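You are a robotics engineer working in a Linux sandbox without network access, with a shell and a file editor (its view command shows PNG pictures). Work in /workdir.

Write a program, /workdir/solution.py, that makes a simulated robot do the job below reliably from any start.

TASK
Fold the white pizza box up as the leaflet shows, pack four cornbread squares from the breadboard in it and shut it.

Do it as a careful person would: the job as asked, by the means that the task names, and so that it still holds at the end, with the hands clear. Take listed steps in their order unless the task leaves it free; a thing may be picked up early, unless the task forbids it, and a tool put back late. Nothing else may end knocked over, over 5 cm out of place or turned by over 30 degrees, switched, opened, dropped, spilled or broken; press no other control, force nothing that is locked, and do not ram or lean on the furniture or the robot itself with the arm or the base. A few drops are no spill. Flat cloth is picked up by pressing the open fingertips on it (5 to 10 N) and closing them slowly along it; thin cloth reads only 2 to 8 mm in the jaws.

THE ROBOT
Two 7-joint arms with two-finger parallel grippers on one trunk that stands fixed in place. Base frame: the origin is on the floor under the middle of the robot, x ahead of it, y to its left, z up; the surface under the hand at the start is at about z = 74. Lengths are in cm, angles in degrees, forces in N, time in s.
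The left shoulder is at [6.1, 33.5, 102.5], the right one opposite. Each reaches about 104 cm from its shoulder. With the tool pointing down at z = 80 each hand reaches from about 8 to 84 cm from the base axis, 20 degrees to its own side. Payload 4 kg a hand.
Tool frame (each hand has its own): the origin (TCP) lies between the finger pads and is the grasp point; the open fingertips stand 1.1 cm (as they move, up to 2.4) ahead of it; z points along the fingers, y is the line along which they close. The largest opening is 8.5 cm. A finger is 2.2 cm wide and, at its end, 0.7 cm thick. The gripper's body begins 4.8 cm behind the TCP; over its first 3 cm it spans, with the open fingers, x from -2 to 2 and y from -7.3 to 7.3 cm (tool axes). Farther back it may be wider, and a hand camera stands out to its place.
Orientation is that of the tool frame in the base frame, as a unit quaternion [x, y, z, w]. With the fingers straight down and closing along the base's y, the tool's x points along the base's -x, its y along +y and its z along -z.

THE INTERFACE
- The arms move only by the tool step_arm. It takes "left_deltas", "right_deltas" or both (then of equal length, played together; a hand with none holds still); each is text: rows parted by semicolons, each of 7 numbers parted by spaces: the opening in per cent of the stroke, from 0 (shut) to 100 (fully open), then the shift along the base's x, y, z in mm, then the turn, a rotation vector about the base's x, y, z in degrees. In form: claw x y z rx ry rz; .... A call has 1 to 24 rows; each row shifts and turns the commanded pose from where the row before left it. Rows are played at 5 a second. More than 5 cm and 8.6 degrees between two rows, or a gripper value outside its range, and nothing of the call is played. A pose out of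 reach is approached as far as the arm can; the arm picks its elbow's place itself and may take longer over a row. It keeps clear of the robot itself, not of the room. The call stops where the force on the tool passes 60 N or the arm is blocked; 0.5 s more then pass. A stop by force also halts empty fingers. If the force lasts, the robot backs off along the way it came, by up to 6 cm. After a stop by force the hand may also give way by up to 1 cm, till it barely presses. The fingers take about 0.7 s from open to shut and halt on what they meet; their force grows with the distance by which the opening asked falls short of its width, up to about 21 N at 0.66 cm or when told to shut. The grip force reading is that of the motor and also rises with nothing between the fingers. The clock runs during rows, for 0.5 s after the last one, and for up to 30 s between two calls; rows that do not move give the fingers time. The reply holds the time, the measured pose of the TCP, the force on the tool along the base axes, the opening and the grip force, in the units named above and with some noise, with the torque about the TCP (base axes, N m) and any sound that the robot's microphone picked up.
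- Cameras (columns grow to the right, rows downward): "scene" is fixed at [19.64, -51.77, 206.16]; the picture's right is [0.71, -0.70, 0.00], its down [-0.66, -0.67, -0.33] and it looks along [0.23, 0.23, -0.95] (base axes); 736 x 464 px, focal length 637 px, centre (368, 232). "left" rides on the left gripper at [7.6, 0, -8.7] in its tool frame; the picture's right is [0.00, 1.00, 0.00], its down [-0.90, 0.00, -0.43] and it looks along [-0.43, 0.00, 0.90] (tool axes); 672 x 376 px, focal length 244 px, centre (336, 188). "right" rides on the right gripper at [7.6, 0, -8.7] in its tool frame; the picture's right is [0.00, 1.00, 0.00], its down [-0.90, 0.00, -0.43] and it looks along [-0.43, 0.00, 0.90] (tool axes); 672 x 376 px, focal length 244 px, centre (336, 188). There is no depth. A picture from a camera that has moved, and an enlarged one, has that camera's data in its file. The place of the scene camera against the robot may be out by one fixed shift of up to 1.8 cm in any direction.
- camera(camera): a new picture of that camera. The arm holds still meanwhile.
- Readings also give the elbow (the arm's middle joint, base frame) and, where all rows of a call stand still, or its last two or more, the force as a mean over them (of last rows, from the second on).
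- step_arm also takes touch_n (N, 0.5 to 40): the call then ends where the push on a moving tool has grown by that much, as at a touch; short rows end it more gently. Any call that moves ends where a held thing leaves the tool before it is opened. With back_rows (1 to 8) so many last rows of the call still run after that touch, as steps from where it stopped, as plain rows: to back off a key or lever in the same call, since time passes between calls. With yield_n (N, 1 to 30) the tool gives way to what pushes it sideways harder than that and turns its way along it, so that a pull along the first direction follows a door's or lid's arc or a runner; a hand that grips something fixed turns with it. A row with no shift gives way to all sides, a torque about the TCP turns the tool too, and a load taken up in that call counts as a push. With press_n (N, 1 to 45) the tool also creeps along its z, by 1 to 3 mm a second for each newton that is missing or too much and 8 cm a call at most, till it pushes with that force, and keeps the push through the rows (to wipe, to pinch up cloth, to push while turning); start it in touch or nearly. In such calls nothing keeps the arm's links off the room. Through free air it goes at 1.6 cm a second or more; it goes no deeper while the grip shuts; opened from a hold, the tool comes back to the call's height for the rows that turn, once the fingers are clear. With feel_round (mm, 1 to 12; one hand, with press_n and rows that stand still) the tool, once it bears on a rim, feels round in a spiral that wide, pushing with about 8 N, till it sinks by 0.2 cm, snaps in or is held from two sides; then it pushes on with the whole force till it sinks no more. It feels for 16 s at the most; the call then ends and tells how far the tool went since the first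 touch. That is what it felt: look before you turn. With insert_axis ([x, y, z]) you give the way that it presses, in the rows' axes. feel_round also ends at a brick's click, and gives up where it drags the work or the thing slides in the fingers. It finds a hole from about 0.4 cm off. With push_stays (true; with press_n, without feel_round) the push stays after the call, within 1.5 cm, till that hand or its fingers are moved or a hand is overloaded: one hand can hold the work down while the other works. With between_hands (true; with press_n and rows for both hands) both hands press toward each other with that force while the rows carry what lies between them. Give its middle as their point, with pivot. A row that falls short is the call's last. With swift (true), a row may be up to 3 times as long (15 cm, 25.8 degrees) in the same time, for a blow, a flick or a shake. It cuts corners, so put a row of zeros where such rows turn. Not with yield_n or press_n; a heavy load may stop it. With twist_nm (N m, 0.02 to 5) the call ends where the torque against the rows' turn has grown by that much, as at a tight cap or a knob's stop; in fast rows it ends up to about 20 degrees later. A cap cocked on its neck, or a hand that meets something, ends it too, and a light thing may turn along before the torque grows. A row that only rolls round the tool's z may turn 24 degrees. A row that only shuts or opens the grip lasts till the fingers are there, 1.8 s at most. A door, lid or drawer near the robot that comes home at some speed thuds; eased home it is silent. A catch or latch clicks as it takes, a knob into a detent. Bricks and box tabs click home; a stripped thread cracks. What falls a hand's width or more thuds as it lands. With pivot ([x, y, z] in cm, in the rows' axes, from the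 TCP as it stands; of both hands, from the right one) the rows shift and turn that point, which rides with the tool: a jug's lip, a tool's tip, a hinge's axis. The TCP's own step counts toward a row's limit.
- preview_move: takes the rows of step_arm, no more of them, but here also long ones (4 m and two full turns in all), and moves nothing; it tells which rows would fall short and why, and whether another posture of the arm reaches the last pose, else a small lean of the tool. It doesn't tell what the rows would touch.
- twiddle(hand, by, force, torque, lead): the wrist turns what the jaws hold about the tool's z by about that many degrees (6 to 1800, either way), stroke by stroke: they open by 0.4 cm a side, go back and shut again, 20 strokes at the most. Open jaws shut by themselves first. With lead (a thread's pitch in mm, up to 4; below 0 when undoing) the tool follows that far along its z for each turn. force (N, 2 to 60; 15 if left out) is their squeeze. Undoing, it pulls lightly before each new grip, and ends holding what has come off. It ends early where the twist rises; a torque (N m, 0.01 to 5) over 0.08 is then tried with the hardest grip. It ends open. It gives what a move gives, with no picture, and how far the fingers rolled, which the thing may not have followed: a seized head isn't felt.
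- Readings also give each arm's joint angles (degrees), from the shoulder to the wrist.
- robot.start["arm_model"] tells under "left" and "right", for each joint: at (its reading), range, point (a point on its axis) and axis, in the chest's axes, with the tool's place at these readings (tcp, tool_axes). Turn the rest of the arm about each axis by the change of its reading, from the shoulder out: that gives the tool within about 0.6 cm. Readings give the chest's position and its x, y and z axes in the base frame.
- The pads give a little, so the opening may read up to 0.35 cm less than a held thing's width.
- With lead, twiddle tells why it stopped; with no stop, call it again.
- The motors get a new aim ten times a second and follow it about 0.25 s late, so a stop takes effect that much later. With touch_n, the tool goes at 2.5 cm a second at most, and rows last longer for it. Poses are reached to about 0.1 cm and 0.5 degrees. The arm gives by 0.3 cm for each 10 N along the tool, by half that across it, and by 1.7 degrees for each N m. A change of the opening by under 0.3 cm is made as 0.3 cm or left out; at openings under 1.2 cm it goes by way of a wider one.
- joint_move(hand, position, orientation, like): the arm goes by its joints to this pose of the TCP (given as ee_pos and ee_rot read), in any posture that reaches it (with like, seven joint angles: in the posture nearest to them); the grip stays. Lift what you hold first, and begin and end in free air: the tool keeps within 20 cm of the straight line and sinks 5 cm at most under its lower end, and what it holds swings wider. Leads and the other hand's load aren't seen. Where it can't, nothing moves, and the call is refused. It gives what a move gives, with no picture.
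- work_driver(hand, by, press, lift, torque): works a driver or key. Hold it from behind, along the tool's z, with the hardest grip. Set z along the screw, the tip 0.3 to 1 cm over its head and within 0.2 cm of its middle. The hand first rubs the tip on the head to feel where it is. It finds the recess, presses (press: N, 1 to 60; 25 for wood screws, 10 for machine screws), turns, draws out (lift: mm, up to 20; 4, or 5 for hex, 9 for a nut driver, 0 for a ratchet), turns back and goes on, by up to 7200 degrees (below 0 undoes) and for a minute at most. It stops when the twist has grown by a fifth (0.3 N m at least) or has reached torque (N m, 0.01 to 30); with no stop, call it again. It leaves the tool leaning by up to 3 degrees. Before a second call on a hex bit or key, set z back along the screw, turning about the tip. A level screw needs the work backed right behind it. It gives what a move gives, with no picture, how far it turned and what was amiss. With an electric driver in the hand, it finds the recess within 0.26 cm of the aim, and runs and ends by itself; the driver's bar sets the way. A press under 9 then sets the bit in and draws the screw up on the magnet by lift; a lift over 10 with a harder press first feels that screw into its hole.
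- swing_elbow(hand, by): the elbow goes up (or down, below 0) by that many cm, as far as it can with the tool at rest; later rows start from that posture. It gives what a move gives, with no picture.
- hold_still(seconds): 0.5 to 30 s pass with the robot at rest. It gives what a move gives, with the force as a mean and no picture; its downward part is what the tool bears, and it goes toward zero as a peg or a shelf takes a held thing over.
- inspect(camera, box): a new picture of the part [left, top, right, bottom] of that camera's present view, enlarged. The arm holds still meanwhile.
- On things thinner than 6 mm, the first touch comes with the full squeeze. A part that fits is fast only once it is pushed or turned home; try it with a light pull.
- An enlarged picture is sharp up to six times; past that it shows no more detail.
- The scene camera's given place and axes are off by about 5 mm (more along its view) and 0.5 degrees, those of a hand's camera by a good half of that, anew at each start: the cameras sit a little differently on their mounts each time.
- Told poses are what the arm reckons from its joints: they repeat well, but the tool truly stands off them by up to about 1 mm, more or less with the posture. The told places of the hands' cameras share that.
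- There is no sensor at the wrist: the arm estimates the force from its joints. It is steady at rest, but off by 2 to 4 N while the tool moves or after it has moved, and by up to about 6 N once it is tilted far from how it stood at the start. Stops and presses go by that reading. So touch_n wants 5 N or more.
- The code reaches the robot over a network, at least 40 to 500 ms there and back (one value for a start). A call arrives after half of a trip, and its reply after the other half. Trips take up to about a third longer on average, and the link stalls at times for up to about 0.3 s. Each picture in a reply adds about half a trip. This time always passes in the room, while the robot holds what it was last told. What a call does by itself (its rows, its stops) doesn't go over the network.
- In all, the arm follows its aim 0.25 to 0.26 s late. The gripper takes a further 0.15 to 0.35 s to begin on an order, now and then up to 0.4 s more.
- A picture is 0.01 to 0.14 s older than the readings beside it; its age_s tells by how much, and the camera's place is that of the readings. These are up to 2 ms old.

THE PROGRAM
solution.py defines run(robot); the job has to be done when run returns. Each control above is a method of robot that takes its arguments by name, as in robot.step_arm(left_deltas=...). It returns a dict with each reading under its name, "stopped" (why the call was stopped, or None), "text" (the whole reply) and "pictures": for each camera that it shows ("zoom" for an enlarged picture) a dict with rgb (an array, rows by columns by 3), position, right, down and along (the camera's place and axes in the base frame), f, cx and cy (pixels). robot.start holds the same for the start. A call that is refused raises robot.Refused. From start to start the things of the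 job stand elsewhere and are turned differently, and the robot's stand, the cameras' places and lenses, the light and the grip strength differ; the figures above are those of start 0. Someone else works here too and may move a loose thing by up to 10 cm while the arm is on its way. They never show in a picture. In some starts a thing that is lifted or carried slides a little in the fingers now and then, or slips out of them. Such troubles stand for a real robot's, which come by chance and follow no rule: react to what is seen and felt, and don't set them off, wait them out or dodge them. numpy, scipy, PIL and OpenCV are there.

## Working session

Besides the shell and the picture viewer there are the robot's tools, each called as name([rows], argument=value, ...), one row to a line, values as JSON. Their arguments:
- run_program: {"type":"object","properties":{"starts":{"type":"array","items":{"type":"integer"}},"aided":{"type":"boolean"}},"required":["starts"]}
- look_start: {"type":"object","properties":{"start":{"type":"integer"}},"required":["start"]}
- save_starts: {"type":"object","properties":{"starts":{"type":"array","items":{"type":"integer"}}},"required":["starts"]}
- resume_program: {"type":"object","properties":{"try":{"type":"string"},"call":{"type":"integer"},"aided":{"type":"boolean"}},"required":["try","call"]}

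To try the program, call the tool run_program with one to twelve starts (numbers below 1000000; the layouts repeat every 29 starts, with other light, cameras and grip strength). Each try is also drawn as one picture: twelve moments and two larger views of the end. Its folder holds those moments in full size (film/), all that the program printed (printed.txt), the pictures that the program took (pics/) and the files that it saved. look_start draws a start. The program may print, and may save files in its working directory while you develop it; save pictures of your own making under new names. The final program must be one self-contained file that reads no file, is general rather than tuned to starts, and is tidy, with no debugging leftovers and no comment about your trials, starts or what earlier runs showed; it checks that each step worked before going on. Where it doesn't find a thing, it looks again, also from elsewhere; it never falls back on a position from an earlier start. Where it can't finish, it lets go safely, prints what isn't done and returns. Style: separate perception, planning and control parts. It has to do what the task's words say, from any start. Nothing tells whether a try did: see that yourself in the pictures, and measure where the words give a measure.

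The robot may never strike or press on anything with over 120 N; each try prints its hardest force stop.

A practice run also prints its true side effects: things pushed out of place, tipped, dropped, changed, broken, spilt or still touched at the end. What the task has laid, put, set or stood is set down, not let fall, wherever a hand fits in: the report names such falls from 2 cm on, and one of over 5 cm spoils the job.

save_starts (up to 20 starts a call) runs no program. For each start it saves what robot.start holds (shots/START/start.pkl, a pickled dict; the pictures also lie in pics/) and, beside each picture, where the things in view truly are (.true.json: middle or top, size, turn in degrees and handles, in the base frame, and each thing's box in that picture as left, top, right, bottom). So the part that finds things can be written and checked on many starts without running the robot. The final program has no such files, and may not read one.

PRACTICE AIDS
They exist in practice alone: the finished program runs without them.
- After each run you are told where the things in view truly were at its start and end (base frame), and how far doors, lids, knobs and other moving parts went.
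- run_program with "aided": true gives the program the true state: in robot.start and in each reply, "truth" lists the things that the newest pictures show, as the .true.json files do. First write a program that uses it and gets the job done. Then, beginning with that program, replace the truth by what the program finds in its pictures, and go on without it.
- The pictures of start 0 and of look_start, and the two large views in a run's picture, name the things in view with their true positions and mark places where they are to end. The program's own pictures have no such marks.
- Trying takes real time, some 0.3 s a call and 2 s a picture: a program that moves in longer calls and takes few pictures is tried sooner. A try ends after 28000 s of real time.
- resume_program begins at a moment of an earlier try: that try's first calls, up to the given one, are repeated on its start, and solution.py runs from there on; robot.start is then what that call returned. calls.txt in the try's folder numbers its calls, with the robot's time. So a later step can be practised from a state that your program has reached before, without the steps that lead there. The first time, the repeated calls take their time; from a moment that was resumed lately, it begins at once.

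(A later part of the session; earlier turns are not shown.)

View /workdir/work/a.png

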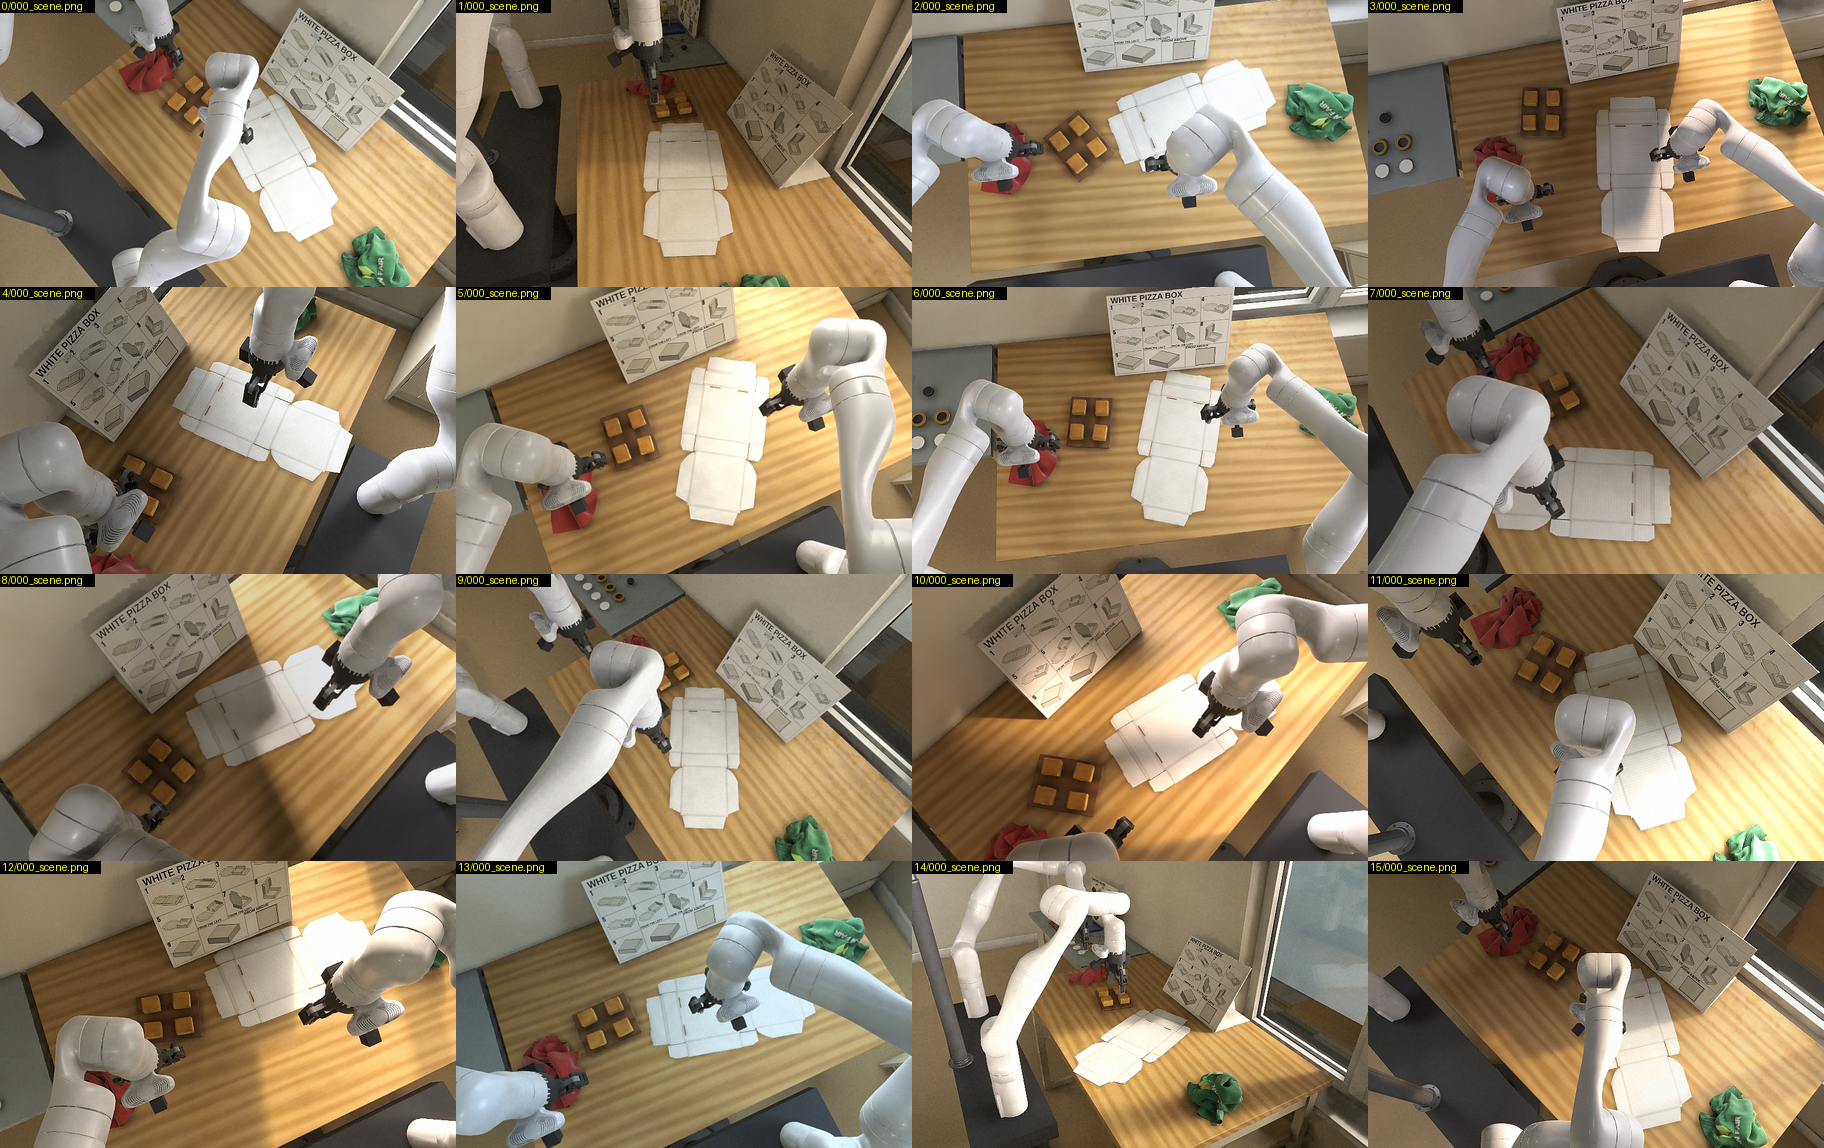

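```bash
cd /workdir && ls -la . src dev tools && wc -l src/* dev/*
```

```text
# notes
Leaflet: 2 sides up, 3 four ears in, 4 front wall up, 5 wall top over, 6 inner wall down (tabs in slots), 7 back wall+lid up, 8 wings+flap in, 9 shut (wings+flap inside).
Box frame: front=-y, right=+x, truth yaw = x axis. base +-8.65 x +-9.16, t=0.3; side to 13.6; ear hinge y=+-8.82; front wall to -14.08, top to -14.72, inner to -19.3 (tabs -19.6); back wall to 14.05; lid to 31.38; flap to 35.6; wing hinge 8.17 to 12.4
Gripper (Robotiq 2F85, tool frame, shut): pads z -1.5..2.3(2.4), x+-1.1, y+-0.7; finger backs to z=1.7,y+-1.25,x+-0.75; linkage (y+-2.9,z-2.2)->(y+-6.2,z-6.5), x+-1.7; body r 3.7 from z=-10; camera cube x 6.5..9.8,z -11.6..-8.4; block x -5.3..-3,z -12.2..-8.4; vision module x 4..9,y+-5,z-16..-13
step_arm gives no pictures. truth limited to ~16 things. dev: ./mk dev/lib0.py dev/eN.py -> solution.py ; tools/mont.py out cols scale files
.:
total 96
drwxr-xr-x 11 agent agent  4096 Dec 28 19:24 .
drwxr-xr-x 22 root  root   4096 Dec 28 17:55 ..
drwxr-xr-x  2 agent agent  4096 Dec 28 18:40 __pycache__
drwxr-xr-x  2 agent agent  4096 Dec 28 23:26 dev
-rwxr-xr-x  1 agent agent    48 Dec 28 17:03 mk
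drwxr-xr-x  2 agent agent  4096 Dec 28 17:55 pics
drwxr-xr-x 43 agent agent  4096 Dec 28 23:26 runs
drwxr-xr-x 31 agent agent  4096 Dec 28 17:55 shots
-rw-r--r--  1 agent agent 37577 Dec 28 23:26 solution.py
drwxr-xr-x  2 agent agent  4096 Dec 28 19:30 src
drwxr-xr-x  3 agent agent  4096 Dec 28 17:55 start0
drwxr-xr-x  2 agent agent  4096 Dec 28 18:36 tools
drwxr-xr-x  2 agent agent  4096 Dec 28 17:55 work

dev:
total 152
drwxr-xr-x  2 agent agent  4096 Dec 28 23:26 .
drwxr-xr-x 11 agent agent  4096 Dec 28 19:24 ..
-rw-r--r--  1 agent agent  2259 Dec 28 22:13 dbg.py
-rw-r--r--  1 agent agent  1095 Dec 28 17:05 e1.py
-rw-r--r--  1 agent agent   779 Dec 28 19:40 e10.py
-rw-r--r--  1 agent agent   643 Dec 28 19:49 e11.py
-rw-r--r--  1 agent agent   559 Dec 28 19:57 e12.py
-rw-r--r--  1 agent agent   204 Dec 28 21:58 e13.py
-rw-r--r--  1 agent agent   777 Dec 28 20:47 e14.py
-rw-r--r--  1 agent agent   491 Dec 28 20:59 e15.py
-rw-r--r--  1 agent agent   365 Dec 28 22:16 e16.py
-rw-r--r--  1 agent agent   268 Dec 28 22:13 e17.py
-rw-r--r--  1 agent agent  2426 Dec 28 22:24 e18.py
-rw-r--r--  1 agent agent  1632 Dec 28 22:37 e19.py
-rw-r--r--  1 agent agent  1261 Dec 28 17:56 e2.py
-rw-r--r--  1 agent agent   491 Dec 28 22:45 e20.py
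-rw-r--r--  1 agent agent   859 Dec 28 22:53 e21.py
-rw-r--r--  1 agent agent  1003 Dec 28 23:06 e22.py
-rw-r--r--  1 agent agent   220 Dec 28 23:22 e23.py
-rw-r--r--  1 agent agent   742 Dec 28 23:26 e24.py
-rw-r--r--  1 agent agent   362 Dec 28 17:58 e3.py
-rw-r--r--  1 agent agent  1383 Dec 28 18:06 e4.py
-rw-r--r--  1 agent agent   710 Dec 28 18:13 e5.py
-rw-r--r--  1 agent agent  1070 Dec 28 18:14 e6.py
-rw-r--r--  1 agent agent   896 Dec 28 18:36 e7.py
-rw-r--r--  1 agent agent   393 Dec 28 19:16 e8.py
-rw-r--r--  1 agent agent   377 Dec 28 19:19 e9.py
-rw-r--r--  1 agent agent 10480 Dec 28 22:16 j1.py
-rw-r--r--  1 agent agent  3728 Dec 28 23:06 j2.py
-rw-r--r--  1 agent agent  4440 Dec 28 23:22 j3.py
-rw-r--r--  1 agent agent  5276 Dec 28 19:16 lib0.py
-rw-r--r--  1 agent agent  8016 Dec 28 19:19 m1.py
-rw-r--r--  1 agent agent   834 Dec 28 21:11 t_plan.py

src:
total 28
drwxr-xr-x  2 agent agent 4096 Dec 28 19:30 .
drwxr-xr-x 11 agent agent 4096 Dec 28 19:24 ..
-rw-r--r--  1 agent agent 4123 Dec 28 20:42 a_geom.py
-rw-r--r--  1 agent agent 8045 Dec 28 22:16 c_plan.py
-rw-r--r--  1 agent agent 3760 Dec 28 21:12 d_ctrl.py

tools:
total 28
drwxr-xr-x  2 agent agent 4096 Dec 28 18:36 .
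drwxr-xr-x 11 agent agent 4096 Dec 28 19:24 ..
-rw-r--r--  1 agent agent  936 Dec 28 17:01 geo.py
-rw-r--r--  1 agent agent 1015 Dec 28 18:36 kin.py
-rw-r--r--  1 agent agent  778 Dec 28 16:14 mont.py
-rw-r--r--  1 agent agent  722 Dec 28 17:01 rect.py
-rw-r--r--  1 agent agent  880 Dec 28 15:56 summ.py
  120 src/a_geom.py
  173 src/c_plan.py
   85 src/d_ctrl.py
   42 dev/dbg.py
   19 dev/e1.py
   14 dev/e10.py
   12 dev/e11.py
   12 dev/e12.py
    4 dev/e13.py
   14 dev/e14.py
    8 dev/e15.py
    6 dev/e16.py
    4 dev/e17.py
   34 dev/e18.py
   20 dev/e19.py
   21 dev/e2.py
    7 dev/e20.py
   15 dev/e21.py
   13 dev/e22.py
    3 dev/e23.py
    9 dev/e24.py
    8 dev/e3.py
   24 dev/e4.py
   13 dev/e5.py
   20 dev/e6.py
   11 dev/e7.py
   11 dev/e8.py
   10 dev/e9.py
  144 dev/j1.py
   56 dev/j2.py
   52 dev/j3.py
   95 dev/lib0.py
  149 dev/m1.py
   15 dev/t_plan.py
 1243 total
```

```bash
cd /workdir && cat src/a_geom.py src/c_plan.py src/d_ctrl.py
```

```text
import itertools
import re

import cv2
import numpy as np
from scipy.optimize import least_squares
from scipy.spatial.transform import Rotation

# ======================================================================================
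# Geometry: lengths in cm, angles in degrees
# ======================================================================================
EX, EY, UP = np.eye(3)
TABLE_Z = 74.0


def vec(*values):
    return np.array(values, float)


def unit(v):
    return np.asarray(v, float) / np.linalg.norm(v)


def wrap(angle):
    return (angle + 180) % 360 - 180


def azimuth(v):
    return np.degrees(np.arctan2(v[1], v[0]))


def cos_sin(angle):
    return np.cos(np.radians(angle)), np.sin(np.radians(angle))


def heading(angle):
    return vec(*cos_sin(angle), 0)


def turn(axis, angle):
    return Rotation.from_rotvec(unit(axis) * np.radians(angle)).as_matrix()


def rotation_vector(R):
    return np.degrees(Rotation.from_matrix(R).as_rotvec())


def axes(z, x):
    """The orientation whose z is the given one and whose x is as near as can be to x."""
    z = unit(z)
    x = unit(x - z * (x @ z))
    return np.column_stack([x, np.cross(z, x), z])


# ======================================================================================
# The box: rigid panels on creases, described as the flat blank lies
# (origin under the middle of the base, x along the front wall, y toward the lid)
# ======================================================================================
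CARD = 0.3
SIDE_X, BASE_Y, EAR_Y, WALL = 8.65, 9.16, 8.82, 4.95
LID_Y, WING_X, FLAP_Y, TUCK = 14.05, 8.17, 31.38, 4.23


def both_sides(half):
    return half + [(-x, y) for x, y in reversed(half)]


def make_panels():
    """name: (parent, middle of its crease, direction away from the crease, outline)"""
    panels = {
        "base": (None, None, None, both_sides([(SIDE_X, -BASE_Y), (SIDE_X, BASE_Y)])),
        "front": ("base", (0, -BASE_Y), -EY, both_sides([(8.8, -14.08), (8.8, -BASE_Y)])),
        "top": ("front", (0, -14.08), -EY, both_sides([(8.45, -14.72), (8.45, -14.08)])),
        "inner": ("top", (0, -14.72), -EY, both_sides([(8.15, -19.3), (8.45, -14.72)])),
        "back": ("base", (0, BASE_Y), EY, both_sides([(8.7, BASE_Y), (8.7, LID_Y)])),
        "lid": ("back", (0, LID_Y), EY, both_sides([(8.3, LID_Y), (8.3, FLAP_Y)])),
        "flap": ("lid", (0, FLAP_Y), EY, both_sides([(7.8, FLAP_Y), (6.6, 35.6)])),
    }
    side = [(SIDE_X, -8.85), (13.6, -8.85), (13.6, 8.85), (SIDE_X, 8.85)]
    ear = [(9.0, EAR_Y), (13.45, EAR_Y), (13.45, 12.7), (12.5, 14.6), (9.0, 14.6)]
    wing = [(WING_X, 14.9), (9.2, 15.15), (10.2, 16.05), (11.2, 17.25), (12.4, 19.5),
            (12.4, 29.4), (WING_X, 31.0)]
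    for sx in (1, -1):
        panels["side", sx] = ("base", (sx * SIDE_X, 0), sx * EX, [(sx * x, y) for x, y in side])
        panels["wing", sx] = ("lid", (sx * WING_X, 24), sx * EX, [(sx * x, y) for x, y in wing])
        for sy in (1, -1):
            panels["ear", sx, sy] = (("side", sx), (sx * 11.2, sy * EAR_Y), sy * EY,
                                     [(sx * x, sy * y) for x, y in ear])
    return panels


PANELS = make_panels()


class Box:
    """Where the box lies on the table and how far each crease is folded."""

    def __init__(self, x, y, yaw, folds=None):
        self.centre, self.yaw, self.folds = vec(x, y, TABLE_Z), yaw, dict(folds or {})
        self.R = turn(UP, yaw)

    def folded(self, folds):
        return Box(*self.centre[:2], self.yaw, {**self.folds, **folds})

    def moved(self, x, y, yaw):
        return Box(x, y, yaw, self.folds)

    def point(self, x, y, z=0.0):
        return self.centre + self.R @ vec(x, y, z)

    def frame(self, panel):
        """(R, t) that takes the flat blank's coordinates on this panel into the room."""
        parent, crease, out, _ = PANELS[panel]
        if parent is None:
            return self.R, self.centre
        R, t = self.frame(parent)
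        fold, pivot = turn(np.cross(out, UP), self.folds.get(panel, 0.0)), vec(*crease, CARD / 2)
        return R @ fold, t + R @ (pivot - fold @ pivot)


# ======================================================================================
# Planning: hand poses are (position of the TCP, orientation, opening in cm)
# ======================================================================================
HANDS = ("left", "right")
OTHER = {"left": "right", "right": "left"}
SHOULDER = {"left": vec(6.1, 33.5, 102.5), "right": vec(6.1, -33.5, 102.5)}
WRIST = 31.0                 # from the TCP back to the wrist joint
REACH = (26.0, 72.5)         # from shoulder to wrist
STROKE, PAD = 8.5, 0.6
SPRING = 22.0                # N cm with which a crease resists
GIVE = vec(0.082, 0.05)      # cm per N by which an upright hand gives sideways and upward
HAND_BALLS = np.array([      # x, y, z, radius in the tool frame
    (0, 0, -1, 1.8), (0, 2.4, -3.5, 2.0), (0, -2.4, -3.5, 2.0), (0, 4.3, -6, 2.3), (0, -4.3, -6, 2.3),
    (0, 0, -7, 3.3), (0, 0, -11, 4.2), (-3.6, 0, -10.2, 2.3), (8, 0, -10, 2.4), (6.5, 2.6, -14.5, 3.0),
    (6.5, -2.6, -14.5, 3.0), (0, 0, -17, 4.8), (0, 0, -24, 5.0), (0, 0, -31, 6.0)])


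def tip_length(opening):
    """How far the fingertips stand ahead of the TCP."""
    return np.interp(opening, [0, 2, 3.5, 5.1, 6.5, 7.5, 8.5], [2.4, 2.38, 2.27, 2.05, 1.75, 1.45, 1.1])


def leaning(x, toward=None, angle=0.0):
    """Fingers down with the camera toward x; the hand then leans by angle."""
    R = axes(-UP, x)
    return turn(np.cross(UP, toward), angle) @ R if angle else R


def tips_at(point, R, opening=0.0, x=0.0, y=0.0):
    """The pose that puts the place (x, y) of the plane of the fingertips on the point."""
    return point - R @ vec(x, y, tip_length(opening)), R, opening


def raised(pose, by):
    return pose[0] + by * UP, pose[1], pose[2]


def opened(pose, opening):
    return pose[0], pose[1], opening


def swing_and_twist(R):
    axis = np.cross(-UP, R[:, 2])
    size = np.linalg.norm(axis)
    swing = axis / size * np.arctan2(size, -R[2, 2]) if size > 1e-6 else np.zeros(3)
    return swing, azimuth(Rotation.from_rotvec(-swing).as_matrix() @ R[:, 0])


def wrist_offset(hand, pose):
    return pose[0] - WRIST * pose[1][:, 2] - SHOULDER[hand]


def wrist_roll(hand, pose):
    """About the angle of the last joint: 0 with the camera away from the shoulder."""
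    return wrap(swing_and_twist(pose[1])[1] - azimuth(wrist_offset(hand, pose)))


def reach_margin(hand, poses):
    spans = [np.linalg.norm(wrist_offset(hand, pose)) for pose in poses]
    return min(min(spans) - REACH[0], REACH[1] - max(spans))


def balls(pose):
    return pose[0] + HAND_BALLS[:, :3] @ pose[1].T


def hand_gap(one, other):
    distances = np.linalg.norm(balls(one)[:, None] - balls(other), axis=2)
    return (distances - HAND_BALLS[:, 3] - HAND_BALLS[:, 3:]).min()


def route(hand, start, roll, goal, height):
    """Up to the height, across with the wrist kept in range, and down to the goal."""
    ends = [raised(pose, max(0, height - pose[0][2])) for pose in (start, goal)]
    (swing0, twist0), (swing1, twist1) = (swing_and_twist(pose[1]) for pose in ends)
    wrist0, wrist1 = (wrist_offset(hand, pose) for pose in ends)
    twist0 = azimuth(wrist0) + roll + wrap(wrist_roll(hand, ends[0]) - roll)
    twist1 = azimuth(wrist1) + wrist_roll(hand, ends[1])
    swept = abs(twist1 - twist0) + np.degrees(np.linalg.norm(swing1 - swing0))
    count = int(np.ceil(max(np.linalg.norm(ends[1][0] - ends[0][0]) / 4.2, swept / 8, 1)))
    path = [ends[0]]
    for u in np.linspace(0, 1, count + 1)[1:]:
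        R = Rotation.from_rotvec(swing0 + u * (swing1 - swing0)).as_matrix()
        R = R @ axes(-UP, heading(twist0 + u * (twist1 - twist0)))
        wrist = wrist0 + u * (wrist1 - wrist0)
        least = min(34.0, (1 - u) * np.hypot(*wrist0[:2]) + u * np.hypot(*wrist1[:2]))
        wrist[:2] *= max(1.0, least / np.hypot(*wrist[:2]))
        position = SHOULDER[hand] + wrist + WRIST * R[:, 2]
        position[2] = (1 - u) * ends[0][0][2] + u * ends[1][0][2]
        path.append((position, R, goal[2]))
    return path + [goal]


def rest_pose(hand):
    return vec(38, 22 if hand == "left" else -50, 100), leaning(EX), 0.0


def holding_pose(box, x, y, toward, angle):
    """Shut fingertips on the flat card at (x, y), the hand leaning with its camera on top."""
    return tips_at(box.point(x, y, CARD), leaning(-toward, toward, angle), x=-0.9)


class Crease:
    """A crease that lies flat on the table, seen in section: u runs outward, z upward."""

    def __init__(self, box, panel, length, along=0.0, flip=1):
        _, middle, out, _ = PANELS[panel]
        self.out = box.R @ out
        self.axis = flip * np.cross(UP, self.out)
        self.origin = box.point(*middle) + along * np.cross(UP, self.out)
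        self.length = length

    def tips(self, u, z, lean=0.0, opening=0.0, inward=0.0):
        """Fingertips at (u, z), the hand leaning outward; inward picks a place across the tips."""
        R = leaning(self.axis, self.out, lean)
        return tips_at(self.origin + u * self.out + z * UP, R, opening,
                       y=-inward * np.sign(R[:, 1] @ self.out))

    def push(self, u, z, lean=0.0):
        """The inner edge of the shut fingertips at (u, z)."""
        return self.tips(u, z, lean, inward=PAD)

    def grip(self, angle, radius, opening):
        """Fingers on both faces of the panel when it stands at the angle."""
        c, s = cos_sin(angle)
        return self.tips(radius * c, CARD / 2 + radius * s, 90 - angle, opening)

    def on_edge(self, angle, thrust, spring, lean=0.0):
        """A finger that bears on the free edge with the thrust and carries it against its spring."""
        c, s = cos_sin(angle)
        force = thrust * vec(c, s) + spring * vec(s, -c)
        place = vec(self.length * c + 0.1 * s, CARD / 2 + self.length * s - 0.1 * c)
        return self.push(*(place - GIVE * force), lean)

    def stroke(self, angle, thrust, part=1.0):
        """Like on_edge, with the forces that keep the finger from slipping at this angle."""
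        spring = SPRING / self.length * min(1.0, angle / 26)
        if angle > 90:
            thrust = min(thrust, spring / np.tan(np.radians(angle - 90)))
        return self.on_edge(angle, part * thrust, part * spring, np.interp(angle, [87, 130], [0, 12]))


def nearer_flip(hand, make):
    """Of the two ways round for the hand, the one that rolls the wrist less."""
    return min((make(1), make(-1)), key=lambda pose: abs(wrist_roll(hand, pose)))


def lift_options(box, panel, length, places, far_x, top):
    """Ways for the right hand to lift a flat panel while the left holds the blank, best first."""
    _, middle, out, _ = PANELS[panel]
    across = np.cross(UP, out)
    options = []
    for along, flip in itertools.product(places, (1, -1)):
        crease = Crease(box, panel, length, along, flip)
        work = [crease.push(length + 1, 0), crease.push(length + 1, 5)]
        work += [crease.stroke(angle, 0, 0) for angle in np.linspace(60, top, 4)]
        if max(abs(wrist_roll("right", pose)) for pose in work) > 155:
            continue
        parts = balls(work[0])
        room = min(reach_margin("right", work),
                   far_x - (parts[:, 0] + HAND_BALLS[:, 3] - 0.25 * (parts[:, 2] - TABLE_Z)).max())
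        for back, aside, swing, angle in itertools.product((7, 9, 11), (-3, 0, 3), range(-60, 61, 10), (30, 38, 46)):
            spot = vec(*middle, 0) - back * out + (along + aside) * across
            toward = heading(azimuth(SHOULDER["left"] - box.point(*spot)) + swing)
            hold = holding_pose(box, *spot[:2], toward, angle)
            margin = min(room, reach_margin("left", [hold, raised(hold, 8)]))
            if margin > 0:
                gap = min(hand_gap(hold, pose) for pose in work)
                cost = 0.3 * abs(aside) + 0.06 * angle + 0.05 * abs(along) + 0.1 * back + 0.01 * abs(swing)
                options.append((min(margin, 3) + min(gap, 3) - cost, gap, margin, crease, hold, (along, back, aside, swing, angle)))
    return sorted(options, key=lambda option: -option[0])


# ======================================================================================
# Control
# ======================================================================================
class Trouble(Exception):
    """A step did not go as it should."""


class Arms:
    """Plays paths of poses on the robot and keeps track of what it was last told."""

    def __init__(self, robot):
        self.robot, self.reading = robot, robot.start
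        self.aim = {hand: self.pose(hand) for hand in HANDS}
        self.clicks = 0

    def pose(self, hand):
        return (vec(*self.reading[hand + "_ee_pos"]),
                Rotation.from_quat(self.reading[hand + "_ee_rot"]).as_matrix(),
                float(np.clip(self.reading[hand + "_grip_width"], 0, STROKE)))

    def force(self, hand):
        return vec(*self.reading[hand + "_ft_force"])

    def call(self, name, **arguments):
        reply = getattr(self.robot, name)(**arguments)
        if "left_ee_pos" in reply:
            self.reading = reply
        return reply

    @staticmethod
    def row(start, end):
        numbers = (100 * end[2] / STROKE, *(10 * (end[0] - start[0])), *rotation_vector(end[1] @ start[1].T))
        return " ".join("%.4f" % number for number in numbers)

    def rows(self, start, path):
        return "; ".join(self.row(a, b) for a, b in zip([start] + path, path))

    def move(self, hand, path, step=3.0, loose=False, **options):
        """Follows the path in rows of at most step cm; tells whether it got to its end.

        With loose, it goes on when a panel that lay between the fingers slides out of them.
        """
        fine, last = [], self.aim[hand]
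        for pose in path:
            shift, spin = pose[0] - last[0], rotation_vector(pose[1] @ last[1].T)
            count = int(np.ceil(max(np.linalg.norm(shift) / step, np.linalg.norm(spin) / 8.3, 1) - 1e-6))
            fine += [(last[0] + u * shift, Rotation.from_rotvec(np.radians(u * spin)).as_matrix() @ last[1], pose[2])
                     for u in np.linspace(0, 1, count + 1)[1:]]
            last = pose
        for first in range(0, len(fine), 24):
            part = fine[first:first + 24]
            reply = self.call("step_arm", **{hand + "_deltas": self.rows(self.aim[hand], part)}, **options)
            self.aim[hand] = part[-1]
            self.clicks += "click" in reply["text"]
            short = "out of reach" in reply["text"]
            if reply["stopped"] or short:
                self.aim[hand] = opened(self.pose(hand), part[-1][2])
                slid = re.search(r"row (\d+).*held thing left", reply["text"])
                if loose and slid:
                    self.restore(OTHER[hand])
                    return self.move(hand, fine[min(first + int(slid[1]), len(fine) - 1):], step, loose, **options)
                if short or "touch_n" not in options:
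                    raise Trouble("the %s hand was stopped (%s)" % (hand, reply["stopped"] or "out of reach"))
                return False
        return True

    def restore(self, hand):
        """A stop also drops what the other hand was pressing with; this takes it up again."""
        goal, self.aim[hand] = self.aim[hand], opened(self.pose(hand), self.aim[hand][2])
        self.move(hand, [goal], step=0.5)

    def grip(self, hand, opening):
        self.move(hand, [opened(self.aim[hand], opening)])

    def route(self, hand, goal, height=87.0):
        roll = self.reading[hand + "_joint angles"][6] * (-1 if hand == "left" else 1)
        return route(hand, self.aim[hand], roll, goal, height)

    def travel(self, hand, goal, height=87.0):
        self.move(hand, self.route(hand, goal, height), step=4.6)

    def rest(self, hand):
        self.travel(hand, rest_pose(hand))
```

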